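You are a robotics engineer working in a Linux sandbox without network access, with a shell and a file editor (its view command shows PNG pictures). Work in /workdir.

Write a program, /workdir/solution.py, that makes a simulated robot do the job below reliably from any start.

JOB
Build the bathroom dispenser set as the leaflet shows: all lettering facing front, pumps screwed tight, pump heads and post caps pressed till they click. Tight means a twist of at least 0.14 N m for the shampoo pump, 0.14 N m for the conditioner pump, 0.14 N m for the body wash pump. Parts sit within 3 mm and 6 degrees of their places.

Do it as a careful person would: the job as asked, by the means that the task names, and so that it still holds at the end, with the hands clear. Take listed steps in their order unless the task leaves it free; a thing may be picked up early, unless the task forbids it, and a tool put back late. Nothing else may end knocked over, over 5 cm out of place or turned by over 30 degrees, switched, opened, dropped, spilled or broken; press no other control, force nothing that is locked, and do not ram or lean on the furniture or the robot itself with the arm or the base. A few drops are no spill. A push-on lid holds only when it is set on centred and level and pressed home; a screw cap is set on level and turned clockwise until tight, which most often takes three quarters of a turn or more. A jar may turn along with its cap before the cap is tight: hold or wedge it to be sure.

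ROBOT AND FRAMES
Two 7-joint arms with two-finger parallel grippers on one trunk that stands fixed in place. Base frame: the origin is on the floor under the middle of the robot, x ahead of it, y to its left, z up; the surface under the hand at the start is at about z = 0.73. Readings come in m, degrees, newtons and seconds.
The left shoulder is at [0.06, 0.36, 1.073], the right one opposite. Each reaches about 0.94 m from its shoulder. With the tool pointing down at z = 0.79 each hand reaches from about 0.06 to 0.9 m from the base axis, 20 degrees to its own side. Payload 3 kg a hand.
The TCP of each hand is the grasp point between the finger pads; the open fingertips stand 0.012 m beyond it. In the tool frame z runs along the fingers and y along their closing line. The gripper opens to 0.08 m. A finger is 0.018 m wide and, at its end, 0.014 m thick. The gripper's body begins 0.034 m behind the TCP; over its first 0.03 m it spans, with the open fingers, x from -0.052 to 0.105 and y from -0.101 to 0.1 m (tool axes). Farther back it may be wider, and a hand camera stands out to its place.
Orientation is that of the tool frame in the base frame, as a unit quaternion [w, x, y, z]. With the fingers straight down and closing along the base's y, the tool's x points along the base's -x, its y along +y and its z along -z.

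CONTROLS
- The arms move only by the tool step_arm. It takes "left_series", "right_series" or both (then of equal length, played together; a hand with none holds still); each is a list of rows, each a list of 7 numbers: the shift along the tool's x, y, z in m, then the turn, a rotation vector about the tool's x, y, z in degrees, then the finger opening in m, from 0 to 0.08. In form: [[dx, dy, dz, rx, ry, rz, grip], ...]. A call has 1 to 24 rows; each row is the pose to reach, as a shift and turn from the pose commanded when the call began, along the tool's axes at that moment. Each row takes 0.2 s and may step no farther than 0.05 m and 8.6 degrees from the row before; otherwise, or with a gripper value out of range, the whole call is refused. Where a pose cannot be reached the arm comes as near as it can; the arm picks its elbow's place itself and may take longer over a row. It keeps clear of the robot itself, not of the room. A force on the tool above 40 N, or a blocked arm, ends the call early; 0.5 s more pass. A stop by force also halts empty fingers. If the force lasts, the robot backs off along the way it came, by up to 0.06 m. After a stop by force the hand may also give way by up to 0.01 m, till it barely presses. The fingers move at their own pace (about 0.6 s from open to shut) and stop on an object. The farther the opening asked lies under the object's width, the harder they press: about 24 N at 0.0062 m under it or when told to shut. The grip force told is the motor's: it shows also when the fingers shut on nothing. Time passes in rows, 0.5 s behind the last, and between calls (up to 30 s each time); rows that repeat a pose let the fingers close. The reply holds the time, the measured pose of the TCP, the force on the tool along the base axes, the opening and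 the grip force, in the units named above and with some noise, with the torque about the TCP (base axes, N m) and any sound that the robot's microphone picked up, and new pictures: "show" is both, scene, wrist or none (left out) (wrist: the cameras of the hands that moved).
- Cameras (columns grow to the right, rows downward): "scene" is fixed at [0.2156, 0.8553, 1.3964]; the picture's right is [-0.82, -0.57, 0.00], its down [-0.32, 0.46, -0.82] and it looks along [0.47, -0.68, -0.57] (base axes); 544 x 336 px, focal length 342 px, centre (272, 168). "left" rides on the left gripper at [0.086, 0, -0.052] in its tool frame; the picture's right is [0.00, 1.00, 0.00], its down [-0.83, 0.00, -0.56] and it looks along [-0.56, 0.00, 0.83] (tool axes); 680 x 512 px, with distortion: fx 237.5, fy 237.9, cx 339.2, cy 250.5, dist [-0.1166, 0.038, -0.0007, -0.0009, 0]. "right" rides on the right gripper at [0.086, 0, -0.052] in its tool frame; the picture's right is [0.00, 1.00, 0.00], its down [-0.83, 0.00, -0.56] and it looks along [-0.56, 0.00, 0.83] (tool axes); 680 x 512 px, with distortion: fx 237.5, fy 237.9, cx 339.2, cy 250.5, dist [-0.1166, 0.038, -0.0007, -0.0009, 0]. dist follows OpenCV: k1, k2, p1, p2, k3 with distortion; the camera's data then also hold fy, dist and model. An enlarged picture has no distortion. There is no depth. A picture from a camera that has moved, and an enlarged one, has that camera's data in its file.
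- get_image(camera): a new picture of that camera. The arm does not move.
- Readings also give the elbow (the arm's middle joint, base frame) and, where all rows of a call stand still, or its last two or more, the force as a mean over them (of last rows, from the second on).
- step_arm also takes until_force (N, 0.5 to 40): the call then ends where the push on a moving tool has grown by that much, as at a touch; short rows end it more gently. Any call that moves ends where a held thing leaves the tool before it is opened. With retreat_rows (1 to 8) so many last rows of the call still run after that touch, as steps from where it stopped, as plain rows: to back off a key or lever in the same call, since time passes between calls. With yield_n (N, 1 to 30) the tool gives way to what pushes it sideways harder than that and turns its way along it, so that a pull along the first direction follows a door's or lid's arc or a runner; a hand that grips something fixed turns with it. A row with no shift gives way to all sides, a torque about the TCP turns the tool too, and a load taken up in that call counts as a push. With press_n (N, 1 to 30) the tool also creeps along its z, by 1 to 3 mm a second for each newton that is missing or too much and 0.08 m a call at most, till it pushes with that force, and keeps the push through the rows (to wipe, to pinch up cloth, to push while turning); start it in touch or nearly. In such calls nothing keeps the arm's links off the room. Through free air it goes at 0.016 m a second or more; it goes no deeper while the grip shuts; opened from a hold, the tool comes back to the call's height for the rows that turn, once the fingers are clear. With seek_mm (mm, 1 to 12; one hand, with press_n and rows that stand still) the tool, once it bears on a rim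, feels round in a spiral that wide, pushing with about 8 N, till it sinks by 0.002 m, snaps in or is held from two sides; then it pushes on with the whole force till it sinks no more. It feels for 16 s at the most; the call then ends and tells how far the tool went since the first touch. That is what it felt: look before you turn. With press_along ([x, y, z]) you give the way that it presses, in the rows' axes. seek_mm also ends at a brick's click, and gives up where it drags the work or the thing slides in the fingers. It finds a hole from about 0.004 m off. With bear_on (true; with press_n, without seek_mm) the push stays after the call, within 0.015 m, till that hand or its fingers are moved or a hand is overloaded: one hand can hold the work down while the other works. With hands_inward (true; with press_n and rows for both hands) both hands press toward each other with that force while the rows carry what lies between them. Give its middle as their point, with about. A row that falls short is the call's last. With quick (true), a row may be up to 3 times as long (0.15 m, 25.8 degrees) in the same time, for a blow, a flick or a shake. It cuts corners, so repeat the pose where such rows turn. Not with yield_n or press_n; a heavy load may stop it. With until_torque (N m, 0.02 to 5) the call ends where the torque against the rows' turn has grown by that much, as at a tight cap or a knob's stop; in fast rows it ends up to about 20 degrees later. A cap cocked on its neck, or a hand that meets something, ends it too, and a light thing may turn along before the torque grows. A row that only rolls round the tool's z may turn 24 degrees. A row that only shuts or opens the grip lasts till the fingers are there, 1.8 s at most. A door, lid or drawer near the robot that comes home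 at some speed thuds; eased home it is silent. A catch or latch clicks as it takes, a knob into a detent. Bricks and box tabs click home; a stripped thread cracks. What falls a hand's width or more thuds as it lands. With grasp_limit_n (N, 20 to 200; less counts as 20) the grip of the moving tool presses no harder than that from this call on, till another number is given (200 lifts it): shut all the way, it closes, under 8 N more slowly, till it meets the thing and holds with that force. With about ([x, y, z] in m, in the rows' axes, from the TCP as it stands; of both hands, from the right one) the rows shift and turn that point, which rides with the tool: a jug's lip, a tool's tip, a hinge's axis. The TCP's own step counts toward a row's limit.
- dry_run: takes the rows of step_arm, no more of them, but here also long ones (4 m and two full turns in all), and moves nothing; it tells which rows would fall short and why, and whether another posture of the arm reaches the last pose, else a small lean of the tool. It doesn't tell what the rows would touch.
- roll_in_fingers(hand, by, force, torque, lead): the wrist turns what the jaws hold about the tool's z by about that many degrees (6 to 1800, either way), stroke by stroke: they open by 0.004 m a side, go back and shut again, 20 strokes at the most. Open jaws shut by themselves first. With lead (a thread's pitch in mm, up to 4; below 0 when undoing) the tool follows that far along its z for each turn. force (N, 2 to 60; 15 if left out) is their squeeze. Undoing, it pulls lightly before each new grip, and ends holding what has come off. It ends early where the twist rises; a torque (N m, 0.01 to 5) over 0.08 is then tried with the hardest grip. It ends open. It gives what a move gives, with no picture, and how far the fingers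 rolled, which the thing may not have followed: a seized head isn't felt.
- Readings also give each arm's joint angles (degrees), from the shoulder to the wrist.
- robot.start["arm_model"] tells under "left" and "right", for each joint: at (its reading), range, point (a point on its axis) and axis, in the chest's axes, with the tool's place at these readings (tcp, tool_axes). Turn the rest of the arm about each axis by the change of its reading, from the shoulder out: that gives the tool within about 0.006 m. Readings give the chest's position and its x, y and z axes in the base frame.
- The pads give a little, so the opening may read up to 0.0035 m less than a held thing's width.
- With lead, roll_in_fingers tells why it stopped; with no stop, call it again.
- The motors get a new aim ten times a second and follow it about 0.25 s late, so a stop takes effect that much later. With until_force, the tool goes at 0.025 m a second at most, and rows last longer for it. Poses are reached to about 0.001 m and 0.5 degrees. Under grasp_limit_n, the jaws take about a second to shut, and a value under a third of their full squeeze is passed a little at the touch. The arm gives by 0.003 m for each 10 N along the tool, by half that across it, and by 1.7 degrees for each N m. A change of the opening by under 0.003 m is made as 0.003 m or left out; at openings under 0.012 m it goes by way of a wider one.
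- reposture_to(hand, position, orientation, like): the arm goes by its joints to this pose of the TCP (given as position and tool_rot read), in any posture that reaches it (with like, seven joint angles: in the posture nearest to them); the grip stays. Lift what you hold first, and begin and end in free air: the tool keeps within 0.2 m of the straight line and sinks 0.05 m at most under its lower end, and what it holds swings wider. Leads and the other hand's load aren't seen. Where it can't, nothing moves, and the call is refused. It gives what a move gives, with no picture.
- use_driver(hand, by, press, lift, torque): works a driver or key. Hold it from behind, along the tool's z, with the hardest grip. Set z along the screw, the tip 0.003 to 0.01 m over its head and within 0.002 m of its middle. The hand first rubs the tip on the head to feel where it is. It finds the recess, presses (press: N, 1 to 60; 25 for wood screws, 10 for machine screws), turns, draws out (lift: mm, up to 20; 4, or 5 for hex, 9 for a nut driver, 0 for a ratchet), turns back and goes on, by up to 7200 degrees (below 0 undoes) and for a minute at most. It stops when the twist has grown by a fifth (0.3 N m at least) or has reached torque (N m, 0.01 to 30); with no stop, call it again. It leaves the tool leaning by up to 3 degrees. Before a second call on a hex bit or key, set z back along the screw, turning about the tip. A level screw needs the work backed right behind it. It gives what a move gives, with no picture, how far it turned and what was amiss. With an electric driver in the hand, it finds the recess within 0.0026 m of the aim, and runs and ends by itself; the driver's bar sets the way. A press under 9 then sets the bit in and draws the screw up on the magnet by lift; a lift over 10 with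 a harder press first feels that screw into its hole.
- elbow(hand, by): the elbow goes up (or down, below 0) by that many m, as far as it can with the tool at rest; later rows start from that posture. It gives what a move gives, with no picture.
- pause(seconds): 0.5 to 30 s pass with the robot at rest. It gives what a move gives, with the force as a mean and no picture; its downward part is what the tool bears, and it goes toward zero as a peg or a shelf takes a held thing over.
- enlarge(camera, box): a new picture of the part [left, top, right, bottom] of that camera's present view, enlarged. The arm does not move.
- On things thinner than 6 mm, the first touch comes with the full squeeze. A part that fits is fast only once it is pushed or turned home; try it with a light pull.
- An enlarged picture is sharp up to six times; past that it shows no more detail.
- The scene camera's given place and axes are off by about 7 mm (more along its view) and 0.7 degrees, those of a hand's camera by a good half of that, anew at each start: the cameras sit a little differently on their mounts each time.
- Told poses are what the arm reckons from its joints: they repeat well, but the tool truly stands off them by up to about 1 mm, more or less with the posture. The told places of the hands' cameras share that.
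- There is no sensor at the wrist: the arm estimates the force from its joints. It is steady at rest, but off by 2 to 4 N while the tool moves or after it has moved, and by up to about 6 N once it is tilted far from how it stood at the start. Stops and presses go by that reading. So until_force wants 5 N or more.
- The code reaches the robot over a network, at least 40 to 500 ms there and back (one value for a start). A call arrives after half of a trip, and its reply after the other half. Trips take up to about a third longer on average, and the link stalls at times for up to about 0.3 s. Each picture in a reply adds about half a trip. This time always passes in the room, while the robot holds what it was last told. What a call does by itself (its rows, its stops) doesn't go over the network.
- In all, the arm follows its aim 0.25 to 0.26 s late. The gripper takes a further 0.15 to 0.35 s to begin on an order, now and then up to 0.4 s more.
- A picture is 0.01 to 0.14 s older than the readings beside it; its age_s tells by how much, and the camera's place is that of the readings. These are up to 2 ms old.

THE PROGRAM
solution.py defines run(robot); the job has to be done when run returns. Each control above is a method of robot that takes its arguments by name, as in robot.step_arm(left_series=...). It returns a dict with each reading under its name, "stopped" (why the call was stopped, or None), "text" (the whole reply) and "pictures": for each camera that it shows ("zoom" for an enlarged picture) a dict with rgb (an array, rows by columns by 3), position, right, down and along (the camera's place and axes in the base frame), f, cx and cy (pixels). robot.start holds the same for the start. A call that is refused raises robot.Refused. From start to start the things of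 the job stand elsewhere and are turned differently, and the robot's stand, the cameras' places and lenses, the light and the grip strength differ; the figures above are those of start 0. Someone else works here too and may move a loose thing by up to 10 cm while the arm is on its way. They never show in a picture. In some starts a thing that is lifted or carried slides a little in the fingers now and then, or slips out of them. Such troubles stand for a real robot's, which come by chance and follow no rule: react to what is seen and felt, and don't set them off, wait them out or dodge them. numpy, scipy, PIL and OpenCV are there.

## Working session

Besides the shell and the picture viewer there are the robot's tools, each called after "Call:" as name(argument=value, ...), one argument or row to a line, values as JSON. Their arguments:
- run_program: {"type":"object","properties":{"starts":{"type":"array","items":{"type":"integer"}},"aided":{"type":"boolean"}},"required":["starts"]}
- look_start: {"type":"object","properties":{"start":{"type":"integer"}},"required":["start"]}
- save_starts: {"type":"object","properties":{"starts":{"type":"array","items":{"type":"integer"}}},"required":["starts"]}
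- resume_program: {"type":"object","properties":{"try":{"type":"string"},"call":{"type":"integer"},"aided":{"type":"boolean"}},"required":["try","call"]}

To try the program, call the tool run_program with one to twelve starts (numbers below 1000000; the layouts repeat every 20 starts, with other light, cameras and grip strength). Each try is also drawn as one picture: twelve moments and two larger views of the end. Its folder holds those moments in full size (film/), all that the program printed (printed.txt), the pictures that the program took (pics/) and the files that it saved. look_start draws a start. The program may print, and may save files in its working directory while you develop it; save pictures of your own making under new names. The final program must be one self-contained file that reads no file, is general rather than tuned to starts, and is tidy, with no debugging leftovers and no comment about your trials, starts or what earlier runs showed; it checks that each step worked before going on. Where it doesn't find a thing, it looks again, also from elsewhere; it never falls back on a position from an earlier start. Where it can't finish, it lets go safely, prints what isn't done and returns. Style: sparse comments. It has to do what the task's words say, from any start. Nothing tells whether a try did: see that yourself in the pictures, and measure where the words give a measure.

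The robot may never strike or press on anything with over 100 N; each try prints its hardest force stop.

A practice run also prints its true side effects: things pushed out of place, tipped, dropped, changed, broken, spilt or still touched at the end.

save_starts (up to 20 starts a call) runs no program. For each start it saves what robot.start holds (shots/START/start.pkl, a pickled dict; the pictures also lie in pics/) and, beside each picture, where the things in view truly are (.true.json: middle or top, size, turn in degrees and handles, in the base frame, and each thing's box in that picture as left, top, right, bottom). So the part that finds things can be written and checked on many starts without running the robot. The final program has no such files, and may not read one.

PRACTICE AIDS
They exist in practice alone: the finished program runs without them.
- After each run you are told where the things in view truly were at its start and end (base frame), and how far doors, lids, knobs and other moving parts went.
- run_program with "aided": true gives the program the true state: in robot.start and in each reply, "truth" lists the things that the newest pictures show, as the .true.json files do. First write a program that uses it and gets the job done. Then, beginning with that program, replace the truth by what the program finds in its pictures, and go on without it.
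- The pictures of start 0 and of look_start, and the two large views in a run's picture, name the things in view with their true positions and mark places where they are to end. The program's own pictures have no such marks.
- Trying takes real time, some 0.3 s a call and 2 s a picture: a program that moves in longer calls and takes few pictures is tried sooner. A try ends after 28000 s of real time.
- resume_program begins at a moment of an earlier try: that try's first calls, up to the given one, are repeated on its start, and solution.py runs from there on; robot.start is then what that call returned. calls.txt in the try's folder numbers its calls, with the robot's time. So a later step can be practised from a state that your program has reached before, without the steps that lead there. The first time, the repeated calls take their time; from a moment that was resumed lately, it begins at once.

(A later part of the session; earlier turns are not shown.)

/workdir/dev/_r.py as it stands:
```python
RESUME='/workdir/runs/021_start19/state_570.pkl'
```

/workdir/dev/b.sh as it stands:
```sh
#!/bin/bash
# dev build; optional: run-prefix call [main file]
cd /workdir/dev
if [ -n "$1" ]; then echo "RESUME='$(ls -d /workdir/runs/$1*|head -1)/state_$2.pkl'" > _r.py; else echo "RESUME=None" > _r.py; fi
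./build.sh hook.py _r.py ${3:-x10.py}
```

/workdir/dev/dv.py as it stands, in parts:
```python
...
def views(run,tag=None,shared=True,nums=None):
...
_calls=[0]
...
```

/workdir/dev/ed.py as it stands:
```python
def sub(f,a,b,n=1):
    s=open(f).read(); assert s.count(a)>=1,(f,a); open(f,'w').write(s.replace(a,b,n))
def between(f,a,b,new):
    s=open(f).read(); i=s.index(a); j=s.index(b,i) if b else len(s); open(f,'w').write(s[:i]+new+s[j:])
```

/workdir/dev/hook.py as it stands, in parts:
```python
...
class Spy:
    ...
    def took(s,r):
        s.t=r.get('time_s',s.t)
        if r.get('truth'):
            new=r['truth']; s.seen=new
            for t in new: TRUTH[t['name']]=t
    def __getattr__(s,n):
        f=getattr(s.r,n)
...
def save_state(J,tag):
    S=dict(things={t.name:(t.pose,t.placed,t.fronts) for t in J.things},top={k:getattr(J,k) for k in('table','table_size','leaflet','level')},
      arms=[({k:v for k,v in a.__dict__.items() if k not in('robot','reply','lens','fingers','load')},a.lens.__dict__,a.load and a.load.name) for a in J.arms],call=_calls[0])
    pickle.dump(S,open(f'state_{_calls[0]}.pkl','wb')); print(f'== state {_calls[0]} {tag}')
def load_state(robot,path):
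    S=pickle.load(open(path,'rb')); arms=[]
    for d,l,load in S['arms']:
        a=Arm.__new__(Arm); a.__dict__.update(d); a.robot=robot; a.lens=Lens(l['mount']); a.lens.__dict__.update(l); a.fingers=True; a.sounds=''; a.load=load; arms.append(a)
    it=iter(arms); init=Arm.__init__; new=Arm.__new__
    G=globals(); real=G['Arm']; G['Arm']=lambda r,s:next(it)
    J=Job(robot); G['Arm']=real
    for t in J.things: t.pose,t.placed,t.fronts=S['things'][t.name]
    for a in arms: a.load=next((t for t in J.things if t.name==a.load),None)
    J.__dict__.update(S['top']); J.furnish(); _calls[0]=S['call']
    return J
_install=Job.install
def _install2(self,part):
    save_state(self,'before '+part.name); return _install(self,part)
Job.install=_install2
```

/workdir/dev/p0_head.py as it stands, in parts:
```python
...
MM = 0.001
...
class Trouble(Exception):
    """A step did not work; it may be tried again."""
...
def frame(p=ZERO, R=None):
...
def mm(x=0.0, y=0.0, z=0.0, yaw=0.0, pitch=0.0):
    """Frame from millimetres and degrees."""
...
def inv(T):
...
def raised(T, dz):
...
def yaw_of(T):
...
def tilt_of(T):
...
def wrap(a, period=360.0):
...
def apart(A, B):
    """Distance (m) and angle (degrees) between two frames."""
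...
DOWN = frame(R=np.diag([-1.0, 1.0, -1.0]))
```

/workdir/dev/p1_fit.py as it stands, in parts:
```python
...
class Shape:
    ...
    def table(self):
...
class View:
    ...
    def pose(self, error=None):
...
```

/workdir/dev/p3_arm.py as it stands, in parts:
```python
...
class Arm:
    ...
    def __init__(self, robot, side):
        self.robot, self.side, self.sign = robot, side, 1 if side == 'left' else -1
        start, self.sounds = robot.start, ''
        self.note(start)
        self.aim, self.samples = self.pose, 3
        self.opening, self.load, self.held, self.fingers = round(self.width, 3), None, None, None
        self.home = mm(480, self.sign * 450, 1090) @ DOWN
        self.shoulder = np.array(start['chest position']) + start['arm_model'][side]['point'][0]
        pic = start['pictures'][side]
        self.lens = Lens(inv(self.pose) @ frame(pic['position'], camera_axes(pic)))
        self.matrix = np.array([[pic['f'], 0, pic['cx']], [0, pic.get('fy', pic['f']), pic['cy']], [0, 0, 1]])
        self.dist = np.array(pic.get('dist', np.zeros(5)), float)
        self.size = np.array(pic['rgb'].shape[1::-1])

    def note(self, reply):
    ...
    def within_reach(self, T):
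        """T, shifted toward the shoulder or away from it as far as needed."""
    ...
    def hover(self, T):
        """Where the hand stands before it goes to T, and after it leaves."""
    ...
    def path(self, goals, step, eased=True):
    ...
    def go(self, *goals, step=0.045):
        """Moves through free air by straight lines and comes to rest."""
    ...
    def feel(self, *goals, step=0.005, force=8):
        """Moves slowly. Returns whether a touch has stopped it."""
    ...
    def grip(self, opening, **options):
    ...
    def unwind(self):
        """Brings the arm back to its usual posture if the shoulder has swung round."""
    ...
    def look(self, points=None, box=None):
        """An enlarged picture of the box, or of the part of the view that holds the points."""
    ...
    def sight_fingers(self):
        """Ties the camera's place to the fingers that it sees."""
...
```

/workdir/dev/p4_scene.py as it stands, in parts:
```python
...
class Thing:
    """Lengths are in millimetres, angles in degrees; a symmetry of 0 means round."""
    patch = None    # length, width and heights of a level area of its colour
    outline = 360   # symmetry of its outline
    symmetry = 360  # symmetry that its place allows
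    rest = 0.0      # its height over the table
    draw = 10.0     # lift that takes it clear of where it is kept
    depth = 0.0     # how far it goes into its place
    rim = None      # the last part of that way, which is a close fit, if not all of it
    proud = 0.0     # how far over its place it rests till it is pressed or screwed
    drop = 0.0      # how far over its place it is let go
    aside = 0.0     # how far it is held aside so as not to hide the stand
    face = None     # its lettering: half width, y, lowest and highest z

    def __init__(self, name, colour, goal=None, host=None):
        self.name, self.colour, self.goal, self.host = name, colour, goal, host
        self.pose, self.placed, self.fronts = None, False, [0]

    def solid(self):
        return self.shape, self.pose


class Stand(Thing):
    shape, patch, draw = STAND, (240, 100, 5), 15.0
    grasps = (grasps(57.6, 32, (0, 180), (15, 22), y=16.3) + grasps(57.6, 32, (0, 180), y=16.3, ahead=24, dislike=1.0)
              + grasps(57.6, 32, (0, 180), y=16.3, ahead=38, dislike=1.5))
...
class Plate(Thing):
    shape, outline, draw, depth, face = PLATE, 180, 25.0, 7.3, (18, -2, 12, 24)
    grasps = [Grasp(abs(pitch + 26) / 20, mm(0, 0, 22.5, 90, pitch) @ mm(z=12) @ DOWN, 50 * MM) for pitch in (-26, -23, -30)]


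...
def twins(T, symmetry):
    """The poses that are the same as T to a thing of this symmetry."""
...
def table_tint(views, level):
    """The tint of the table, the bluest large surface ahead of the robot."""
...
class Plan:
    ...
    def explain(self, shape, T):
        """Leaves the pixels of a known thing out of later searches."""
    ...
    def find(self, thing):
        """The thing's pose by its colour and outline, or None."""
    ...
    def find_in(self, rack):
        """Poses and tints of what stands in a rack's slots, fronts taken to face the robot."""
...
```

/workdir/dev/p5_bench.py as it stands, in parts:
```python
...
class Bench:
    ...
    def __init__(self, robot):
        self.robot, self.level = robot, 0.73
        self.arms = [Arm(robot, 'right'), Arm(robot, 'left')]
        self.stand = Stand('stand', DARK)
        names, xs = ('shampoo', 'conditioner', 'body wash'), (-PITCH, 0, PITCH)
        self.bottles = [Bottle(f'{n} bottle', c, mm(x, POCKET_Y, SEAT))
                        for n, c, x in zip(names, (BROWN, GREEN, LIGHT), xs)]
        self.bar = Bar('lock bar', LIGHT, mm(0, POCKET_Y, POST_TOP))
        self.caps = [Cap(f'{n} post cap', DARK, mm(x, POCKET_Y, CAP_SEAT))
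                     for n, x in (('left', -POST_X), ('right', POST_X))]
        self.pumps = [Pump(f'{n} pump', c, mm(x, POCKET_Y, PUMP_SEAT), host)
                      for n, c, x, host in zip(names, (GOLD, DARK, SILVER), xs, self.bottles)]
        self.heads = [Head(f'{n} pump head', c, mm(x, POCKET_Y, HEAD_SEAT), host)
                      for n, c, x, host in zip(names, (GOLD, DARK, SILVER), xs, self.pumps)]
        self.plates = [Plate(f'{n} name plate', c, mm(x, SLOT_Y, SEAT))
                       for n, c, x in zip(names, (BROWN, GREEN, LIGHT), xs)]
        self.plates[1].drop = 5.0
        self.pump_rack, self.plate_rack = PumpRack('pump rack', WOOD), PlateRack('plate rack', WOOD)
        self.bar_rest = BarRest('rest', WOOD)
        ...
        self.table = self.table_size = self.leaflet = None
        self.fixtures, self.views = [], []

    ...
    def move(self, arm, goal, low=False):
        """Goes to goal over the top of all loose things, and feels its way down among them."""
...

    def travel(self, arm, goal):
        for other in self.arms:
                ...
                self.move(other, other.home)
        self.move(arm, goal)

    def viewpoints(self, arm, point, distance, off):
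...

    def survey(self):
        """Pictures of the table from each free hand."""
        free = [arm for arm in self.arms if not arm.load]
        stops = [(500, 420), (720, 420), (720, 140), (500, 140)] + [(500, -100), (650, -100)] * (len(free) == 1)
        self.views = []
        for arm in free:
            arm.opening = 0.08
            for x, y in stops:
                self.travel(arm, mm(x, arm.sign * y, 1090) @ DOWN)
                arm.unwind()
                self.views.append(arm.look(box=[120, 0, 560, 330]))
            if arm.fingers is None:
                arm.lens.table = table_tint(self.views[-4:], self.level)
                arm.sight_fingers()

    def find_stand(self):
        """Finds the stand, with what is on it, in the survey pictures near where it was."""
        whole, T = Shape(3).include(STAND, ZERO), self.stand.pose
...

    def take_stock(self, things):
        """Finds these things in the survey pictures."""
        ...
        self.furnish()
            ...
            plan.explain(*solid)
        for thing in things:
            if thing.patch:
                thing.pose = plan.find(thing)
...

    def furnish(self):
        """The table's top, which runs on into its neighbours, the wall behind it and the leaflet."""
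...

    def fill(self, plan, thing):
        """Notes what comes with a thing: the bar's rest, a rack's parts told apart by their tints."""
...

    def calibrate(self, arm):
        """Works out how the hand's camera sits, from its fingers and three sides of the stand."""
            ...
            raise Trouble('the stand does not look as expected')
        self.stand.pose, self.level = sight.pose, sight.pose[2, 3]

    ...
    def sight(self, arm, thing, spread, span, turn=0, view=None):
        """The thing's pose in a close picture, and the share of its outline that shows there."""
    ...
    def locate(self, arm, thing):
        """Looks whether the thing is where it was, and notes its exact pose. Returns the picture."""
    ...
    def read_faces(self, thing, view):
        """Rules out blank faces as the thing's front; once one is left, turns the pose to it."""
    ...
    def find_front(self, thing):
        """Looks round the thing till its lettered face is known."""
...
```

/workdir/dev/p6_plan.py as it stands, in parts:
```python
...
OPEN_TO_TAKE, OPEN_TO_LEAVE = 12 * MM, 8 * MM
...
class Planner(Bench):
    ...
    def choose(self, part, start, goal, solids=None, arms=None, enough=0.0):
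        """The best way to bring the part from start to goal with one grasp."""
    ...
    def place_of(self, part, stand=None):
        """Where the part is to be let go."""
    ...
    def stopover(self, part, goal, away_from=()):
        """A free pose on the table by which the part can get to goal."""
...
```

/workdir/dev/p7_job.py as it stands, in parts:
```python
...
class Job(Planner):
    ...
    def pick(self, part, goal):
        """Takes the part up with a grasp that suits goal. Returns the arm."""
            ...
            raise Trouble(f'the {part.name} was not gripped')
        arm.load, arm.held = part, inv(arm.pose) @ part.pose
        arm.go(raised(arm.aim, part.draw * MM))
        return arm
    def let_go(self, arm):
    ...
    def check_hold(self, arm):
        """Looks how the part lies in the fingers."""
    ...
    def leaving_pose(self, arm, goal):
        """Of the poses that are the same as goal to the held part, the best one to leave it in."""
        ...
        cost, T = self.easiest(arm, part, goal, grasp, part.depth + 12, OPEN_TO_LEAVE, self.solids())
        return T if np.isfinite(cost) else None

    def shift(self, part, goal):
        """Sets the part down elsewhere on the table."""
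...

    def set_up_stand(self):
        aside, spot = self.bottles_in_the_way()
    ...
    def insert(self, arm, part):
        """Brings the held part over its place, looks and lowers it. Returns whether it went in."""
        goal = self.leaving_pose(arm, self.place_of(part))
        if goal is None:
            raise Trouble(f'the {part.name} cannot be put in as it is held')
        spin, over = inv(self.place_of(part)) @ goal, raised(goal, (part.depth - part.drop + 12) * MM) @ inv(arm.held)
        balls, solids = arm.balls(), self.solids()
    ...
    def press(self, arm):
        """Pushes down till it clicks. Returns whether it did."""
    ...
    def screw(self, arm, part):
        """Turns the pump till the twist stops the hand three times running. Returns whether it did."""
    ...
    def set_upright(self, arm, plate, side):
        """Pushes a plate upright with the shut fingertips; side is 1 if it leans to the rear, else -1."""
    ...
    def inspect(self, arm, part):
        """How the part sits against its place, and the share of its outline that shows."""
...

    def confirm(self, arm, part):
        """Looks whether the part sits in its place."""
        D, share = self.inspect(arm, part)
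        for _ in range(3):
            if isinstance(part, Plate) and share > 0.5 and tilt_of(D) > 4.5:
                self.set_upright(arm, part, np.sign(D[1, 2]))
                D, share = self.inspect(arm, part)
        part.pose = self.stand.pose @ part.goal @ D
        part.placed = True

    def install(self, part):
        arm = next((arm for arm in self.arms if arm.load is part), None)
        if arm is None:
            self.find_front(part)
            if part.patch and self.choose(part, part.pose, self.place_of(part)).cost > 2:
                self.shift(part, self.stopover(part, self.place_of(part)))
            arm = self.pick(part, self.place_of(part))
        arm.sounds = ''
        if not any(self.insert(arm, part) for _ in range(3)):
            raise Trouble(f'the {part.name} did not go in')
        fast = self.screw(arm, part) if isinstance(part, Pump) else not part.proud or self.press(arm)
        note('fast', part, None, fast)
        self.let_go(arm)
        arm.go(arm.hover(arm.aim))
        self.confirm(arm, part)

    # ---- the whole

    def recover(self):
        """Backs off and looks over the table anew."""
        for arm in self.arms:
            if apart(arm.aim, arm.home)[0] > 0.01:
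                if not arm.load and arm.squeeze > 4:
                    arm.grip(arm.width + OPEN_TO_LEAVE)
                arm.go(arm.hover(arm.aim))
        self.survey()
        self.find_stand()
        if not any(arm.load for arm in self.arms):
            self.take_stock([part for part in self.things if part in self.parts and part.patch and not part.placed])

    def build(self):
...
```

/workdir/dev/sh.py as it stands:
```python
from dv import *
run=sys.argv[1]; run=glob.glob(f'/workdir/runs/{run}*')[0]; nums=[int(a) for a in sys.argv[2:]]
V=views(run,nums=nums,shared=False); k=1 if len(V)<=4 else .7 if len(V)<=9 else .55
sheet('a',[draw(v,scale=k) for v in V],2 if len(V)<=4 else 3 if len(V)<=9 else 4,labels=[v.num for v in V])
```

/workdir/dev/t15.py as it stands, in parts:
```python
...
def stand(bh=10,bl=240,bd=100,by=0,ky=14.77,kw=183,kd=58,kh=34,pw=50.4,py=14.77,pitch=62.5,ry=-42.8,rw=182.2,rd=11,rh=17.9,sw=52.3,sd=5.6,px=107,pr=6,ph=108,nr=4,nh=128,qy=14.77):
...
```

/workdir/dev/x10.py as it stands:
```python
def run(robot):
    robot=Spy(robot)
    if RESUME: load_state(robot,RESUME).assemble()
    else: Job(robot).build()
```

```bash
cd /workdir/dev; cat > /tmp/e.py <<'E'
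import sys; sys.path.insert(0,'/workdir/dev')
from ed import *
sub('p4_scene.py',"mm(0, 0, 22.5, 90, pitch)","mm(0, 0, 23.3, 90, pitch)")
sub('p5_bench.py',"self.plates[1].drop = 5.0","self.plates[1].drop = 5.7")
sub('p5_bench.py',"self.fixtures, self.views = [], []","self.fixtures, self.views, self.surveys = [], [], 0")
between('p5_bench.py',"    def survey(self):","    def find_stand",'''    def survey(self):
        """Pictures of the table from each free hand, from other places than the last time."""
        free = [arm for arm in self.arms if not arm.load]
        stops = [(500, 420), (720, 420), (720, 140), (500, 140)] + [(500, -100), (650, -100)] * (len(free) == 1)
        dx, dy, yaw = ((0, 0, 0), (-40, 50, 20), (-20, -50, -20))[self.surveys % 3]
        self.views, self.surveys = [], self.surveys + 1
        for arm in free:
            arm.opening = 0.08
            for x, y in stops:
                self.travel(arm, arm.within_reach(mm(x + dx, arm.sign * (y + dy), 1090, arm.sign * yaw) @ DOWN))
                arm.unwind()
                self.views.append(arm.look(box=[120, 0, 560, 330]))
            if arm.fingers is None:
                arm.lens.table = table_tint(self.views[-4:], self.level)
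                arm.sight_fingers()

''')
between('p5_bench.py',"        for thing in things:\n            if thing.patch:","    def furnish",'''        moved = []
        for thing in things:
            T = plan.find(thing)
            if T is None and thing.pose is None:
                raise Trouble(f'the {thing.name} was not found')
            if T is not None and not thing.is_at(T):
                note('found', thing, T)
                moved += [thing, *self.set_down_at(plan, thing, T)]
            for item in (thing, *self.kept_in(thing)):
                plan.explain(*item.solid())
        for thing in moved:
            if thing.face:
                thing.fronts = list(range(0, 360, thing.outline))
                for view in self.views:
                    self.read_faces(thing, view)

''')
between('p5_bench.py',"    def fill(self","    def calibrate",'''    def kept_in(self, rack):
        return [part for part in self.parts if part.rack is rack and part.pose is not None]

    def set_down_at(self, plan, thing, T):
        """Notes the thing's pose and that of what comes with it. Returns the parts that are new."""
        old, thing.pose = thing.pose, T
        if thing is self.bar and old is None:
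            self.bar_rest.pose = T @ mm(z=-thing.rest)
        if not thing.slots:
            return []
        if old is not None:
            thing.pose = min(twins(T, 180), key=lambda P: apart(P, old)[1])
            for part in self.kept_in(thing):
                part.pose = thing.pose @ inv(old) @ part.pose
            return []
        found, pumps = plan.find_in(thing), thing is self.pump_rack
        first = found.pop(np.argmax([t[0] - t[1] if pumps else t[0] for _, t in found]))
        found.sort(key=lambda pair: pair[1][2 if pumps else 0])
        for part, (P, _) in zip(self.pumps if pumps else self.plates, [first] + found):
            part.pose, part.rack = P, thing
        return self.kept_in(thing)

''')
sub('p4_scene.py',"    face = None     # its lettering: half width, y, lowest and highest z\n","    face = None     # its lettering: half width, y, lowest and highest z\n    slots = ()      # where it keeps parts\n")
sub('p4_scene.py',"self.pose, self.placed, self.fronts = None, False, [0]","self.pose, self.rack, self.placed, self.fronts = None, None, False, [0]")
sub('p4_scene.py',"""        return self.shape, self.pose
""","""        return self.shape, self.pose

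    def is_at(self, T):
        return (self.pose is not None and apart(self.pose, T)[0] < 5 * MM
                and (not self.outline or abs(wrap(yaw_of(T) - yaw_of(self.pose), self.outline)) < 12))
""")
sub('p7_job.py',"        arm.load, arm.held = part, inv(arm.pose) @ part.pose\n","        arm.load, arm.held, arm.source = part, inv(arm.pose) @ part.pose, (part.pose, part.rack)\n        part.rack = None\n")
sub('p3_arm.py',"self.opening, self.load, self.held, self.fingers = round(self.width, 3), None, None, None","self.opening, self.fingers = round(self.width, 3), None\n        self.load = self.held = self.source = None")
between('p7_job.py',"    def shift(self","    def set_up_stand",'''    def set_down(self, arm, goal):
        """Leaves the held part at goal, on the table or in its rack."""
        part, over = arm.load, raised(goal, (arm.load.draw + 5) * MM)
        self.travel(arm, over @ inv(arm.held))
        self.check_hold(arm)
        if arm.feel(raised(goal, 0.004) @ inv(arm.held)):
            arm.go(over @ inv(arm.held))
            raise Trouble(f'something is in the way of the {part.name}')
        arm.go(goal @ inv(arm.held))
        self.let_go(arm)
        arm.go(arm.hover(arm.aim))
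        part.pose = goal
        self.locate(arm, part)

    def put_back(self, arm):
        pose, arm.load.rack = arm.source
        self.set_down(arm, pose)

    def shift(self, part, goal):
        """Sets the part down elsewhere on the table."""
        arm = self.pick(part, goal)
        self.set_down(arm, self.leaving_pose(arm, goal))

''')
sub('p7_job.py',"        self.travel(arm, over @ inv(arm.held))\n","        self.travel(arm, over @ inv(arm.held), low=part is self.stand)\n")
sub('p5_bench.py',"    def travel(self, arm, goal):","    def travel(self, arm, goal, low=False):")
sub('p5_bench.py',"        self.move(arm, goal)\n","        self.move(arm, goal, low)\n")
sub('p7_job.py',"        return T if np.isfinite(cost) else None\n","        if not np.isfinite(cost):\n            raise Trouble(f'the {part.name} cannot be left there as it is held')\n        return T\n")
sub('p7_job.py',"""        if goal is None:
            raise Trouble(f'the {part.name} cannot be put in as it is held')
""","")
between('p7_job.py',"    def confirm(self",None,'''    def confirm(self, arm, part):
        """Looks whether the part sits in its place."""
        D, share = self.inspect(arm, part)
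        for _ in range(4):
            if isinstance(part, Plate) and share > 0.5 and tilt_of(D) > 4:
                self.set_upright(arm, part, np.sign(D[1, 2]))
                D, share = self.inspect(arm, part)
        part.pose = self.stand.pose @ part.goal @ D
        part.placed = share > 0.4 and np.linalg.norm(D[:3, 3]) < 3 * MM and apart(D, frame())[1] < 6
        if not part.placed:
            raise Trouble(f'the {part.name} does not sit in its place')

    def fasten(self, arm, part):
        return self.screw(arm, part) if isinstance(part, Pump) else not part.proud or self.press(arm)

    def install(self, part):
        arm = next((arm for arm in self.arms if arm.load is part), None)
        if arm is None:
            self.find_front(part)
            if part.patch and self.choose(part, part.pose, self.place_of(part)).cost > 2:
                self.shift(part, self.stopover(part, self.place_of(part)))
            arm = self.pick(part, self.place_of(part))
        arm.sounds = ''
        if not any(self.insert(arm, part) and self.fasten(arm, part) for _ in range(3)):
            raise Trouble(f'the {part.name} did not go in')
        self.let_go(arm)
        arm.go(arm.hover(arm.aim))
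        self.confirm(arm, part)
        if part.drop:
            for plate in self.plates[::2]:
                self.confirm(arm, plate)

    # ---- the whole

    def back_off(self, arm):
        if apart(arm.aim, arm.home)[0] > 0.01:
            if not arm.load and arm.squeeze > 4:
                arm.grip(arm.width + OPEN_TO_LEAVE)
            arm.go(arm.hover(arm.aim))

    def recover(self):
        """Backs off and looks over the table anew."""
        for arm in self.arms:
            self.back_off(arm)
        if self.stand.pose is not None and all(arm.calibrated for arm in self.arms):
            self.survey()
            held = [arm.load for arm in self.arms]
            if self.stand not in held:
                self.find_stand()
            self.take_stock([t for t in self.things if t.patch and not t.placed and t not in (self.stand, *held)])

    def look_round(self):
        for thing in self.things:
            thing.pose = None
        self.survey()
        self.take_stock([self.pump_rack, self.stand])
        for arm in self.arms[::-1]:
            self.calibrate(arm)
        self.take_stock([t for t in self.things if t.patch and t is not self.stand])

    def persist(self, step, *args):
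        """Takes the step; after any trouble looks again and tries anew."""
        for tries in range(5):
            try:
                if tries:
                    self.recover()
                return step(*args)
            except Trouble as trouble:
                print(f'Trouble: {trouble}.')
                if tries == 4:
                    raise

    def build(self):
        self.persist(self.look_round)
        self.persist(self.set_up_stand)
        self.assemble()

    def assemble(self):
        for part in self.parts:
            if not part.placed:
                self.persist(self.install, part)
        for arm in self.arms:
            self.travel(arm, arm.home)
''')
sub('p3_arm.py',"self.opening, self.fingers = round(self.width, 3), None","self.opening, self.fingers, self.calibrated = round(self.width, 3), None, False")
sub('p5_bench.py',"        self.stand.pose, self.level = sight.pose, sight.pose[2, 3]","        self.stand.pose, self.level, arm.calibrated = sight.pose, sight.pose[2, 3], True")
sub('hook.py',"things={t.name:(t.pose,t.placed,t.fronts) for t in J.things}","things={t.name:(t.pose,t.placed,t.fronts,t.rack and t.rack.name) for t in J.things}")
sub('hook.py',"    for t in J.things: t.pose,t.placed,t.fronts=S['things'][t.name]","    for t in J.things:\n        t.pose,t.placed,t.fronts,*r=S['things'][t.name]; t.rack=next((q for q in J.things if r and q.name==r[0]),None)")
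sub('hook.py',"a.fingers=True;","a.fingers=True; a.calibrated=True;")
sub('hook.py',"""            for t in new: TRUTH[t['name']]=t
""","""            J=s.__dict__.get('job')
            for t in new:
                old=TRUTH.get(t['name']); TRUTH[t['name']]=t
                if old and J and t['name']!='post cap':
                    d=np.linalg.norm(np.array(t['centre'])-old['centre']); mine=t['name'] in s.__dict__.get('touched',())
                    if (d>0.004 or abs(wrap(t['yaw']-old['yaw']))>6) and not mine: print(f"MOVED #{_calls[0]} t{s.t:.0f} {t['name']} by {d*1000:.0f} {old['centre']} y{old['yaw']} -> {t['centre']} y{t['yaw']} tilt {t['tilt']}")
                    if mine and not any(a.load and a.load.name.split()[-1]==t['name'].split()[-1] for a in J.arms): s.touched.discard(t['name'])
        J=s.__dict__.get('job')
        if J:
            for a in J.arms:
                if a.load: s.__dict__.setdefault('touched',set()).add({'stand':'dispenser stand'}.get(a.load.name,a.load.name))
""")
open('x10.py','w').write('''_install=Job.install
def _install2(self,part):
    save_state(self,'before '+part.name); return _install(self,part)
Job.install=_install2
def run(robot):
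    robot=Spy(robot)
    J=robot.job=load_state(robot,RESUME) if RESUME else Job(robot)
    try: J.assemble() if RESUME else J.build()
    except Trouble as t: print('GAVE UP',t); save_state(J,'gave up')
    print('NOT PLACED',[p.name for p in J.parts if not p.placed])
''')
E
python3 /tmp/e.py; ./b.sh
```

```text
1796 ../solution.py
```

Call:
run_program(
  starts=[0,1,2,3],
  aided=true,
)

```text
start 0: the program crashed; ended at 74 s after 36 calls; force stops 0; side effects: none; picture: runs/024_start0/film.png
truly, at the start (base frame, m): dispenser stand middle [0.662, 0.017, 0.794], turned -174.0 degrees; shampoo bottle middle [0.559, 0.572, 0.791], turned 22.0 degrees; shampoo name plate middle [0.592, 0.309, 0.748], turned -83.0 degrees; conditioner bottle middle [0.753, 0.161, 0.791], turned 62.0 degrees; conditioner name plate middle [0.602, 0.228, 0.748], turned -83.0 degrees; body wash bottle middle [0.813, 0.582, 0.791], turned -77.0 degrees; body wash name plate middle [0.582, 0.391, 0.748], turned -83.0 degrees; lock bar middle [0.723, 0.38, 0.746], turned -77.0 degrees; shampoo pump middle [0.782, -0.137, 0.806], turned -73.0 degrees; shampoo pump head middle [0.652, -0.248, 0.74], turned -107.0 degrees; conditioner pump middle [0.798, -0.193, 0.806], turned -73.0 degrees; conditioner pump head middle [0.622, -0.089, 0.74], turned -111.0 degrees; body wash pump middle [0.815, -0.249, 0.806], turned -73.0 degrees; body wash pump head middle [0.547, -0.153, 0.74], turned -24.0 degrees; post cap middle [0.712, -0.186, 0.739], turned -58.0 degrees; post cap middle [0.716, -0.076, 0.739], turned -90.0 degrees
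truly, at the end (base frame, m): dispenser stand middle [0.662, 0.017, 0.794], turned -174.0 degrees; shampoo bottle middle [0.559, 0.572, 0.791], turned 22.0 degrees; shampoo name plate middle [0.592, 0.309, 0.748], turned -83.0 degrees; conditioner bottle middle [0.753, 0.161, 0.791], turned 62.0 degrees; conditioner name plate middle [0.602, 0.228, 0.748], turned -83.0 degrees; body wash bottle middle [0.813, 0.582, 0.791], turned -77.0 degrees; body wash name plate middle [0.582, 0.391, 0.748], turned -83.0 degrees; lock bar middle [0.723, 0.38, 0.746], turned -77.0 degrees; shampoo pump middle [0.782, -0.137, 0.806], turned -73.0 degrees; shampoo pump head middle [0.652, -0.248, 0.74], turned -107.0 degrees; conditioner pump middle [0.798, -0.193, 0.806], turned -73.0 degrees; conditioner pump head middle [0.622, -0.089, 0.74], turned -111.0 degrees; body wash pump middle [0.815, -0.249, 0.806], turned -73.0 degrees; body wash pump head middle [0.547, -0.153, 0.74], turned -24.0 degrees; post cap middle [0.712, -0.186, 0.739], turned -58.0 degrees; post cap middle [0.716, -0.076, 0.739], turned -90.0 degrees
 bottle
== state 36 before shampoo bottle
== state 36 before shampoo bottle
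== state 36 before shampoo bottle
== state 36 before shampoo bottle
== state 36 before shampoo bottle
== state 36 before shampoo bottle
== state 36 before shampoo bottle
== state 36 before shampoo bottle
== state 36 before shampoo bottle
== state 36 before shampoo bottle
== state 36 before shampoo bottle
== state 36 before shampoo bottle
== state 36 before shampoo bottle
== state 36 before shampoo bottle
== state 36 before shampoo bottle
== state 36 before shampoo bottle
== state 36 before shampoo bottle
== state 36 before shampoo bottle
== state 36 before shampoo bottle
== state 36 before shampoo bottle
== state 36 before shampoo bottle
== state 36 before shampoo bottle
== state 36 before shampoo bottle
== state 36 before shampoo bottle
Traceback (most recent call last):
  File "solution.py", line 1794, in run
    try: J.assemble() if RESUME else J.build()
                                     ~~~~~~~^^
  File "solution.py", line 1706, in build
    self.assemble()
    ~~~~~~~~~~~~~^^
  File "solution.py", line 1711, in assemble
    self.persist(self.install, part)
    ~~~~~~~~~~~~^^^^^^^^^^^^^^^^^^^^
  File "solution.py", line 1697, in persist
    return step(*args)
  File "solution.py", line 1789, in _install2
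    save_state(self,'before '+part.name); return _install(self,part)
                                                 ~~~~~~~~^^^^^^^^^^^
  File "solution.py", line 1784, in _install2
    save_state(self,'before '+part.name); return _install(self,part)
                                                 ~~~~~~~~^^^^^^^^^^^
  File "solution.py", line 1784, in _install2
    save_state(self,'before '+part.name); return _install(self,part)
                                                 ~~~~~~~~^^^^^^^^^^^
  File "solution.py", line 1784, in _install2
    save_state(self,'before '+part.name); return _install(self,part)
                                                 ~~~~~~~~^^^^^^^^^^^
  File "solution.py", line 1769, in save_state
    pickle.dump(S,open(f'state_{_calls[0]}.pkl','wb')); print(f'== state {_calls[0]} {tag}')
    ~~~~~~~~~~~^^^^^^^^^^^^^^^^^^^^^^^^^^^^^^^^^^^^^^^
RecursionError: maximum recursion depth exceeded

start 1: the program crashed; ended at 113 s after 49 calls; force stops 0; side effects: none; picture: runs/024_start1/film.png
truly, at the start (base frame, m): dispenser stand middle [0.51, -0.096, 0.794], turned 6.0 degrees; shampoo bottle middle [0.659, 0.052, 0.791], turned -39.0 degrees; shampoo name plate middle [0.427, 0.21, 0.748], turned -86.0 degrees; conditioner bottle middle [0.537, 0.399, 0.791], turned 46.0 degrees; conditioner name plate middle [0.432, 0.129, 0.748], turned -86.0 degrees; body wash bottle middle [0.781, 0.188, 0.791], turned 95.0 degrees; body wash name plate middle [0.421, 0.292, 0.748], turned -86.0 degrees; lock bar middle [0.537, 0.171, 0.746], turned -67.0 degrees; shampoo pump middle [0.655, -0.234, 0.806], turned -109.0 degrees; shampoo pump head middle [0.543, -0.295, 0.74], turned -2.0 degrees; conditioner pump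 middle [0.636, -0.289, 0.806], turned -109.0 degrees; conditioner pump head middle [0.451, -0.202, 0.74], turned -88.0 degrees; body wash pump middle [0.617, -0.343, 0.806], turned -109.0 degrees; body wash pump head middle [0.408, -0.305, 0.74], turned 13.0 degrees; post cap middle [0.51, -0.228, 0.739], turned -58.0 degrees; post cap middle [0.543, -0.366, 0.739], turned -122.0 degrees
truly, at the end (base frame, m): dispenser stand middle [0.521, -0.061, 0.794], turned -60.0 degrees; shampoo bottle middle [0.659, 0.052, 0.791], turned -39.0 degrees; shampoo name plate middle [0.427, 0.21, 0.748], turned -86.0 degrees; conditioner bottle middle [0.537, 0.399, 0.791], turned 46.0 degrees; conditioner name plate middle [0.432, 0.129, 0.748], turned -86.0 degrees; body wash bottle middle [0.781, 0.188, 0.791], turned 95.0 degrees; body wash name plate middle [0.421, 0.292, 0.748], turned -86.0 degrees; lock bar middle [0.537, 0.171, 0.746], turned -67.0 degrees; shampoo pump middle [0.655, -0.234, 0.806], turned -109.0 degrees; shampoo pump head middle [0.543, -0.295, 0.74], turned -2.0 degrees; conditioner pump middle [0.636, -0.289, 0.806], turned -109.0 degrees; conditioner pump head middle [0.451, -0.202, 0.74], turned -88.0 degrees; body wash pump middle [0.617, -0.343, 0.806], turned -109.0 degrees; body wash pump head middle [0.408, -0.305, 0.74], turned 13.0 degrees; post cap middle [0.51, -0.228, 0.739], turned -58.0 degrees; post cap middle [0.543, -0.366, 0.739], turned -122.0 degrees
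 bottle
== state 49 before shampoo bottle
== state 49 before shampoo bottle
== state 49 before shampoo bottle
== state 49 before shampoo bottle
== state 49 before shampoo bottle
== state 49 before shampoo bottle
== state 49 before shampoo bottle
== state 49 before shampoo bottle
== state 49 before shampoo bottle
== state 49 before shampoo bottle
== state 49 before shampoo bottle
== state 49 before shampoo bottle
== state 49 before shampoo bottle
== state 49 before shampoo bottle
== state 49 before shampoo bottle
== state 49 before shampoo bottle
== state 49 before shampoo bottle
== state 49 before shampoo bottle
== state 49 before shampoo bottle
== state 49 before shampoo bottle
== state 49 before shampoo bottle
== state 49 before shampoo bottle
== state 49 before shampoo bottle
== state 49 before shampoo bottle
Traceback (most recent call last):
  File "solution.py", line 1794, in run
    try: J.assemble() if RESUME else J.build()
                                     ~~~~~~~^^
  File "solution.py", line 1706, in build
    self.assemble()
    ~~~~~~~~~~~~~^^
  File "solution.py", line 1711, in assemble
    self.persist(self.install, part)
    ~~~~~~~~~~~~^^^^^^^^^^^^^^^^^^^^
  File "solution.py", line 1697, in persist
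    return step(*args)
  File "solution.py", line 1789, in _install2
    save_state(self,'before '+part.name); return _install(self,part)
                                                 ~~~~~~~~^^^^^^^^^^^
  File "solution.py", line 1784, in _install2
    save_state(self,'before '+part.name); return _install(self,part)
                                                 ~~~~~~~~^^^^^^^^^^^
  File "solution.py", line 1784, in _install2
    save_state(self,'before '+part.name); return _install(self,part)
                                                 ~~~~~~~~^^^^^^^^^^^
  File "solution.py", line 1784, in _install2
    save_state(self,'before '+part.name); return _install(self,part)
                                                 ~~~~~~~~^^^^^^^^^^^
  File "solution.py", line 1769, in save_state
    pickle.dump(S,open(f'state_{_calls[0]}.pkl','wb')); print(f'== state {_calls[0]} {tag}')
    ~~~~~~~~~~~^^^^^^^^^^^^^^^^^^^^^^^^^^^^^^^^^^^^^^^
RecursionError: maximum recursion depth exceeded

start 2: the program ran to its end; ended at 385 s after 148 calls; force stops 0; side effects: none; picture: runs/024_start2/film.png
truly, at the start (base frame, m): dispenser stand middle [0.622, 0.021, 0.794], turned -159.0 degrees; shampoo bottle middle [0.676, 0.456, 0.791], turned 9.0 degrees; shampoo name plate middle [0.504, 0.432, 0.748], turned -98.0 degrees; conditioner bottle middle [0.497, 0.161, 0.791], turned 43.0 degrees; conditioner name plate middle [0.493, 0.35, 0.748], turned -98.0 degrees; body wash bottle middle [0.821, 0.374, 0.791], turned -16.0 degrees; body wash name plate middle [0.515, 0.513, 0.748], turned -98.0 degrees; lock bar middle [0.592, 0.389, 0.746], turned -100.0 degrees; shampoo pump middle [0.694, -0.165, 0.806], turned -107.0 degrees; shampoo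 pump head middle [0.559, -0.323, 0.74], turned -114.0 degrees; conditioner pump middle [0.677, -0.221, 0.806], turned -107.0 degrees; conditioner pump head middle [0.473, -0.102, 0.74], turned -84.0 degrees; body wash pump middle [0.661, -0.276, 0.806], turned -107.0 degrees; body wash pump head middle [0.434, -0.204, 0.74], turned -169.0 degrees; post cap middle [0.55, -0.156, 0.739], turned -106.0 degrees; post cap middle [0.547, -0.245, 0.739], turned -60.0 degrees
truly, at the end (base frame, m): dispenser stand middle [0.622, 0.021, 0.794], turned -159.0 degrees; shampoo bottle middle [0.676, 0.456, 0.791], turned 9.0 degrees; shampoo name plate middle [0.504, 0.432, 0.748], turned -98.0 degrees; conditioner bottle middle [0.497, 0.161, 0.791], turned 43.0 degrees; conditioner name plate middle [0.493, 0.35, 0.748], turned -98.0 degrees; body wash bottle middle [0.821, 0.374, 0.791], turned -16.0 degrees; body wash name plate middle [0.515, 0.513, 0.748], turned -98.0 degrees; lock bar middle [0.592, 0.389, 0.746], turned -100.0 degrees; shampoo pump middle [0.694, -0.165, 0.806], turned -107.0 degrees; shampoo pump head middle [0.559, -0.323, 0.74], turned -114.0 degrees; conditioner pump middle [0.677, -0.221, 0.806], turned -107.0 degrees; conditioner pump head middle [0.473, -0.102, 0.74], turned -84.0 degrees; body wash pump middle [0.661, -0.276, 0.806], turned -107.0 degrees; body wash pump head middle [0.434, -0.204, 0.74], turned -169.0 degrees; post cap middle [0.55, -0.156, 0.739], turned -106.0 degrees; post cap middle [0.547, -0.245, 0.739], turned -60.0 degrees
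 the body wash pump head was not found.
  #95 v40 t241 c40 found stand (622.5 21.4 730.6 y-159.2 t0.0) 0.828  | err 0.5 0.4 0.1 y-0.2 truetilt 0
  #95 v40 t241 c48 found conditioner pump head (485.9 -101.0 730.6 y-83.7 t0.0)  | err 1.0 -0.3 0.8 y0.3 truetilt 0
Trouble: the body wash pump head was not found.
  #114 v48 t289 c50 found stand (622.4 21.3 730.6 y-159.1 t0.0) 0.827  | err 0.4 0.3 0.1 y-0.1 truetilt 0
  #114 v48 t289 c60 found conditioner pump head (986.9 553.7 730.6 y0.9 t0.0)  | err 514.1 643.8 0.8 y84.9 truetilt 0
  #114 v48 t289 c62 found body wash pump head (435.0 -216.4 730.6 y-171.6 t0.0)  | err -0.7 -0.7 0.8 y-2.6 truetilt 0
  #114 v48 t289 c62 found left post cap (547.4 -244.8 730.6 y-14.9 t0.0)  | err 0.4 0.2 1.1 y-0.0 truetilt 0
  #114 v48 t289 c63 found right post cap (485.9 -101.5 730.6 y14.2 t0.0)  | err -64.1 54.5 1.1 y0.0 truetilt 0
  #132 v56 t338 c65 found pump rack (677.9 -221.0 730.6 y73.3 t0.0) 
  #132 v56 t338 c66 found stand (622.4 21.5 730.6 y-159.2 t0.0)  | err 0.4 0.5 0.1 y-0.2 truetilt 0
  #139 v59 t359 c67 calibrated left stand (622.4 21.5 730.9 y-159.2 t0.0) 0.878 [-3.8  2.5 -5.5  6.7  2.2 -2. ]  | err 0.4 0.5 0.4 y-0.2 truetilt 0
  #148 v62 t385 c68 calibrated right stand (622.1 21.3 730.5 y-159.2 t0.0) 0.813 [ 4.3  4.2  1.1 -5.  -4.7 -1.2]  | err 0.1 0.3 0.1 y-0.2 truetilt 0
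  #148 v62 t385 c70 found shampoo bottle (676.5 455.9 730.5 y8.6 t0.0)  | err 0.5 -0.1 1.4 y-0.4 truetilt 0
  #148 v62 t385 c70 found conditioner bottle (497.5 160.8 730.5 y42.6 t0.0)  | err 0.5 -0.2 1.4 y-0.4 truetilt 0
  #148 v62 t385 c71 found body wash bottle (821.6 374.3 730.5 y74.0 t0.0)  | err 0.6 0.3 1.4 y0.0 truetilt 0
  #148 v62 t385 c72 found plate rack (504.7 432.1 730.5 y82.4 t0.0) 
  #148 v62 t385 c73 found lock bar (591.9 388.9 742.5 y80.2 t0.0)  | err -0.1 -0.1 0.5 y0.2 truetilt 0
  #148 v62 t385 c73 found shampoo pump head (571.0 -328.3 730.5 y-113.7 t0.0)  | err 1.1 -0.5 0.7 y0.3 truetilt 0
  #148 v62 t385 c77 found conditioner pump head (986.3 522.0 730.5 y2.3 t0.0)  | err 513.8 612.1 0.7 y86.3 truetilt 0
Trouble: the body wash pump head was not found.
GAVE UP the body wash pump head was not found
== state 148 gave up
NOT PLACED ['shampoo bottle', 'conditioner bottle', 'body wash bottle', 'lock bar', 'left post cap', 'right post cap', 'shampoo pump', 'conditioner pump', 'body wash pump', 'shampoo pump head', 'conditioner pump head', 'body wash pump head', 'shampoo name plate', 'body wash name plate', 'conditioner name plate']

start 3: the program crashed; ended at 197 s after 74 calls; force stops 0; side effects: none; picture: runs/024_start3/film.png
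truly, at the start (base frame, m): dispenser stand middle [0.675, -0.168, 0.794], turned -176.0 degrees; shampoo bottle middle [0.701, 0.277, 0.791], turned -95.0 degrees; shampoo name plate middle [0.505, 0.208, 0.748], turned -80.0 degrees; conditioner bottle middle [0.63, -0.004, 0.791], turned 37.0 degrees; conditioner name plate middle [0.519, 0.127, 0.748], turned -80.0 degrees; body wash bottle middle [0.638, 0.375, 0.791], turned 130.0 degrees; body wash name plate middle [0.491, 0.289, 0.748], turned -80.0 degrees; lock bar middle [0.6, 0.165, 0.746], turned -91.0 degrees; shampoo pump middle [0.758, -0.325, 0.806], turned -125.0 degrees; shampoo pump head middle [0.567, -0.478, 0.74], turned -71.0 degrees; conditioner pump middle [0.725, -0.373, 0.806], turned -125.0 degrees; conditioner pump head middle [0.545, -0.284, 0.74], turned -70.0 degrees; body wash pump middle [0.691, -0.42, 0.806], turned -125.0 degrees; body wash pump head middle [0.512, -0.382, 0.74], turned -86.0 degrees; post cap middle [0.605, -0.276, 0.739], turned -88.0 degrees; post cap middle [0.588, -0.422, 0.739], turned 90.0 degrees
truly, at the end (base frame, m): dispenser stand middle [0.54, -0.099, 0.794], turned -100.0 degrees; shampoo bottle middle [0.701, 0.277, 0.791], turned -95.0 degrees; shampoo name plate middle [0.505, 0.208, 0.748], turned -80.0 degrees; conditioner bottle middle [0.7, 0.06, 0.791], turned -120.0 degrees; conditioner name plate middle [0.519, 0.127, 0.748], turned -80.0 degrees; body wash bottle middle [0.638, 0.375, 0.791], turned 130.0 degrees; body wash name plate middle [0.491, 0.289, 0.748], turned -80.0 degrees; lock bar middle [0.6, 0.165, 0.746], turned -91.0 degrees; shampoo pump middle [0.758, -0.325, 0.806], turned -125.0 degrees; shampoo pump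 head middle [0.567, -0.478, 0.74], turned -71.0 degrees; conditioner pump middle [0.725, -0.373, 0.806], turned -125.0 degrees; conditioner pump head middle [0.545, -0.284, 0.74], turned -70.0 degrees; body wash pump middle [0.691, -0.42, 0.806], turned -125.0 degrees; body wash pump head middle [0.512, -0.382, 0.74], turned -86.0 degrees; post cap middle [0.605, -0.276, 0.739], turned -88.0 degrees; post cap middle [0.588, -0.422, 0.739], turned 90.0 degrees
 bottle
== state 74 before shampoo bottle
== state 74 before shampoo bottle
== state 74 before shampoo bottle
== state 74 before shampoo bottle
== state 74 before shampoo bottle
== state 74 before shampoo bottle
== state 74 before shampoo bottle
== state 74 before shampoo bottle
== state 74 before shampoo bottle
== state 74 before shampoo bottle
== state 74 before shampoo bottle
== state 74 before shampoo bottle
== state 74 before shampoo bottle
== state 74 before shampoo bottle
== state 74 before shampoo bottle
== state 74 before shampoo bottle
== state 74 before shampoo bottle
== state 74 before shampoo bottle
== state 74 before shampoo bottle
== state 74 before shampoo bottle
== state 74 before shampoo bottle
== state 74 before shampoo bottle
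== state 74 before shampoo bottle
== state 74 before shampoo bottle
Traceback (most recent call last):
  File "solution.py", line 1794, in run
    try: J.assemble() if RESUME else J.build()
                                     ~~~~~~~^^
  File "solution.py", line 1706, in build
    self.assemble()
    ~~~~~~~~~~~~~^^
  File "solution.py", line 1711, in assemble
    self.persist(self.install, part)
    ~~~~~~~~~~~~^^^^^^^^^^^^^^^^^^^^
  File "solution.py", line 1697, in persist
    return step(*args)
  File "solution.py", line 1789, in _install2
    save_state(self,'before '+part.name); return _install(self,part)
                                                 ~~~~~~~~^^^^^^^^^^^
  File "solution.py", line 1784, in _install2
    save_state(self,'before '+part.name); return _install(self,part)
                                                 ~~~~~~~~^^^^^^^^^^^
  File "solution.py", line 1784, in _install2
    save_state(self,'before '+part.name); return _install(self,part)
                                                 ~~~~~~~~^^^^^^^^^^^
  File "solution.py", line 1784, in _install2
    save_state(self,'before '+part.name); return _install(self,part)
                                                 ~~~~~~~~^^^^^^^^^^^
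  File "solution.py", line 1769, in save_state
    pickle.dump(S,open(f'state_{_calls[0]}.pkl','wb')); print(f'== state {_calls[0]} {tag}')
    ~~~~~~~~~~~^^^^^^^^^^^^^^^^^^^^^^^^^^^^^^^^^^^^^^^
RecursionError: maximum recursion depth exceeded
```

```bash
cd /workdir/dev; cat > /tmp/e.py <<'E'
import sys; sys.path.insert(0,'/workdir/dev')
from ed import *
between('hook.py',"_install=Job.install",None,"""_install=Job.install
def _install2(self,part):
    save_state(self,'before '+part.name); return _install(self,part)
Job.install=_install2
import builtins
_log=open('log.txt','w')
def print(*a,**k):
    builtins.print(*a,file=_log,flush=True)
    if str(a[0]).startswith(('Trouble','GAVE','NOT','MOVED','Not','Done')): builtins.print(f'#{_calls[0]}',*[str(x)[:150] for x in a])
""")
between('x10.py',"_install=","def run","")
E
python3 /tmp/e.py; ./b.sh; cut -c1-170 ../runs/024_start2/printed.txt | head -30; python3 sh.py 024_start2 1 2 3 4 6 7 8 9; cat t27.py
```

```text
1797 ../solution.py
  #20 v10 t37 c3 found pump rack (675.9 -219.8 730.0 y73.4 t0.0) 
  #20 v10 t37 c5 found stand (624.3 21.0 730.0 y-159.4 t0.0)  | err 2.3 0.0 -0.5 y-0.4 truetilt 0
  #27 v13 t60 c6 calibrated left stand (622.5 21.6 730.9 y-159.2 t0.0) 0.895 [-3.9  2.3 -5.6  6.5  2.5 -1.1]  | err 0.5 0.6 0.4 y-0.2 truetilt 0
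  #36 v16 t86 c7 calibrated right stand (622.3 21.3 730.6 y-159.3 t0.0) 0.819 [ 4.2  4.4  1.3 -4.8 -5.  -0.7]  | err 0.3 0.3 0.1 y-0.3 truetilt 0
  #36 v16 t86 c9 found shampoo bottle (676.9 456.1 730.6 y8.6 t0.0)  | err 0.9 0.1 1.5 y-0.4 truetilt 0
  #36 v16 t86 c9 found conditioner bottle (497.6 160.8 730.6 y42.7 t0.0)  | err 0.6 -0.2 1.5 y-0.3 truetilt 0
  #36 v16 t86 c10 found body wash bottle (821.7 374.4 730.6 y73.4 t0.0)  | err 0.7 0.4 1.5 y-0.6 truetilt 0
  #36 v16 t86 c11 found plate rack (504.8 432.1 730.6 y82.4 t0.0) 
  #36 v16 t86 c12 found lock bar (592.5 389.2 742.6 y80.3 t0.0)  | err 0.5 0.2 0.6 y0.3 truetilt 0
  #36 v16 t86 c12 found shampoo pump head (571.2 -328.2 730.6 y-113.8 t0.0)  | err 1.3 -0.4 0.8 y0.2 truetilt 0
  #36 v16 t86 c14 found conditioner pump head (485.7 -101.1 730.6 y-84.2 t0.0)  | err 0.9 -0.3 0.8 y-0.2 truetilt 0
Trouble: the body wash pump head was not found.
  #55 v24 t133 c16 found stand (622.5 21.4 730.6 y-159.1 t0.0) 0.806  | err 0.5 0.4 0.1 y-0.1 truetilt 0
  #55 v24 t133 c25 found conditioner pump head (987.8 553.0 730.6 y-2.1 t0.0)  | err 514.4 643.1 0.8 y81.9 truetilt 0
Trouble: the body wash pump head was not found.
      #61 reposture_to {} stopped: None {}
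      #71 reposture_to {} stopped: None {}
  #76 v32 t192 c28 found stand (622.4 21.6 730.6 y-159.2 t0.0) 0.806  | err 0.4 0.6 0.1 y-0.2 truetilt 0
  #76 v32 t192 c37 found conditioner pump head (987.6 519.5 730.6 y-0.1 t0.0)  | err 514.5 609.6 0.8 y83.9 truetilt 0
Trouble: the body wash pump head was not found.
  #95 v40 t241 c40 found stand (622.5 21.4 730.6 y-159.2 t0.0) 0.828  | err 0.5 0.4 0.1 y-0.2 truetilt 0
  #95 v40 t241 c48 found conditioner pump head (485.9 -101.0 730.6 y-83.7 t0.0)  | err 1.0 -0.3 0.8 y0.3 truetilt 0
Trouble: the body wash pump head was not found.
  #114 v48 t289 c50 found stand (622.4 21.3 730.6 y-159.1 t0.0) 0.827  | err 0.4 0.3 0.1 y-0.1 truetilt 0
  #114 v48 t289 c60 found conditioner pump head (986.9 553.7 730.6 y0.9 t0.0)  | err 514.1 643.8 0.8 y84.9 truetilt 0
  #114 v48 t289 c62 found body wash pump head (435.0 -216.4 730.6 y-171.6 t0.0)  | err -0.7 -0.7 0.8 y-2.6 truetilt 0
  #114 v48 t289 c62 found left post cap (547.4 -244.8 730.6 y-14.9 t0.0)  | err 0.4 0.2 1.1 y-0.0 truetilt 0
  #114 v48 t289 c63 found right post cap (485.9 -101.5 730.6 y14.2 t0.0)  | err -64.1 54.5 1.1 y0.0 truetilt 0
  #132 v56 t338 c65 found pump rack (677.9 -221.0 730.6 y73.3 t0.0) 
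  #132 v56 t338 c66 found stand (622.4 21.5 730.6 y-159.2 t0.0)  | err 0.4 0.5 0.1 y-0.2 truetilt 0
from dv import *
np.set_printoptions(precision=2,suppress=True,linewidth=200)
for s,V in survey_runs():
    t0=time.time()
    vs=[v for v in V if v.tag in('survey','far')]
    for side in('left','right'):
        q=[v for v in vs if v.side==side]; q[0].lens.table=table_tint(q,.73)
    plan=Plan(vs,.7302); W=tworld(s)
    tb,size=plan.find_table(); plan.open=plan.inside(tb,*(size-6))
    lf=plan.find_leaflet()
    plan.open&=~plan.inside(lf@mm(0,150),432,308); plan.explain(LEAFLET,lf@LEAFLET_LEAN)
    things=[PumpRack('prack',WOOD),Stand('stand',DARK),*[Bottle(f'bottle{i}',c) for i,c in enumerate((BROWN,GREEN,LIGHT))],
      PlateRack('nrack',WOOD),Bar('bar',LIGHT),*[Head(f'head{i}',c) for i,c in enumerate((GOLD,DARK,SILVER))],*[Cap(f'cap{i}',DARK) for i in(0,1)]]
    out=[]; ex=[]
    for th in things:
        th.pose=plan.find(th)
        if th.pose is None: out.append(th.name+' NONE'); continue
        if th.name.endswith('rack'):
            for P,t in plan.find_in(th):
                k=min([k for k in W if k[:2] in('pu','pl')],key=lambda k:apart(W[k][1],P)[0]); ex.append(f'{k} {apart(W[k][1],P)[0]*1000:.1f} {t}'); plan.explain(W[k][0],P)
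        plan.explain(*th.solid())
        Ts=[W[k][1] for k in W if k==th.name or k[:3]==th.name[:3] in('cap',)]
        T=min(Ts,key=lambda T:apart(T,th.pose)[0]); d=apart(T,th.pose)[0]*1000; a=wrap(yaw_of(th.pose)-yaw_of(T),th.outline or 1e-6)
        out.append(f'{th.name[:1]+th.name[-2:]} {th.score:.2f}'+(f' BAD {d:.1f} {a:.1f}' if d>2 or abs(a)>2 else ''))
    print(s,', '.join(out),round(time.time()-t0,1)); print('     ',*ex[3:])
    o=[]
    for i in range(3):
        oth=[W[k] for k in W if k!=f'bottle{i}']
        for k,T in enumerate(twins(W[f'bottle{i}'][1],90)):
            c=[(faces(v.eye(),Bottle.face,T,oth)*v.scale(T[:3,3])*v.shows(face_points(Bottle.face,T).reshape(-1,3)).all(),v) for v in V if v.tag!='fingers']
            q,v=max(c,key=lambda p:p[0])
            if q>200: o.append(f"{'L' if k==0 else ''}{q:.0f}:{lettering(v,Bottle.face,T)*1000:.0f}")
    print('     ',*o)
```

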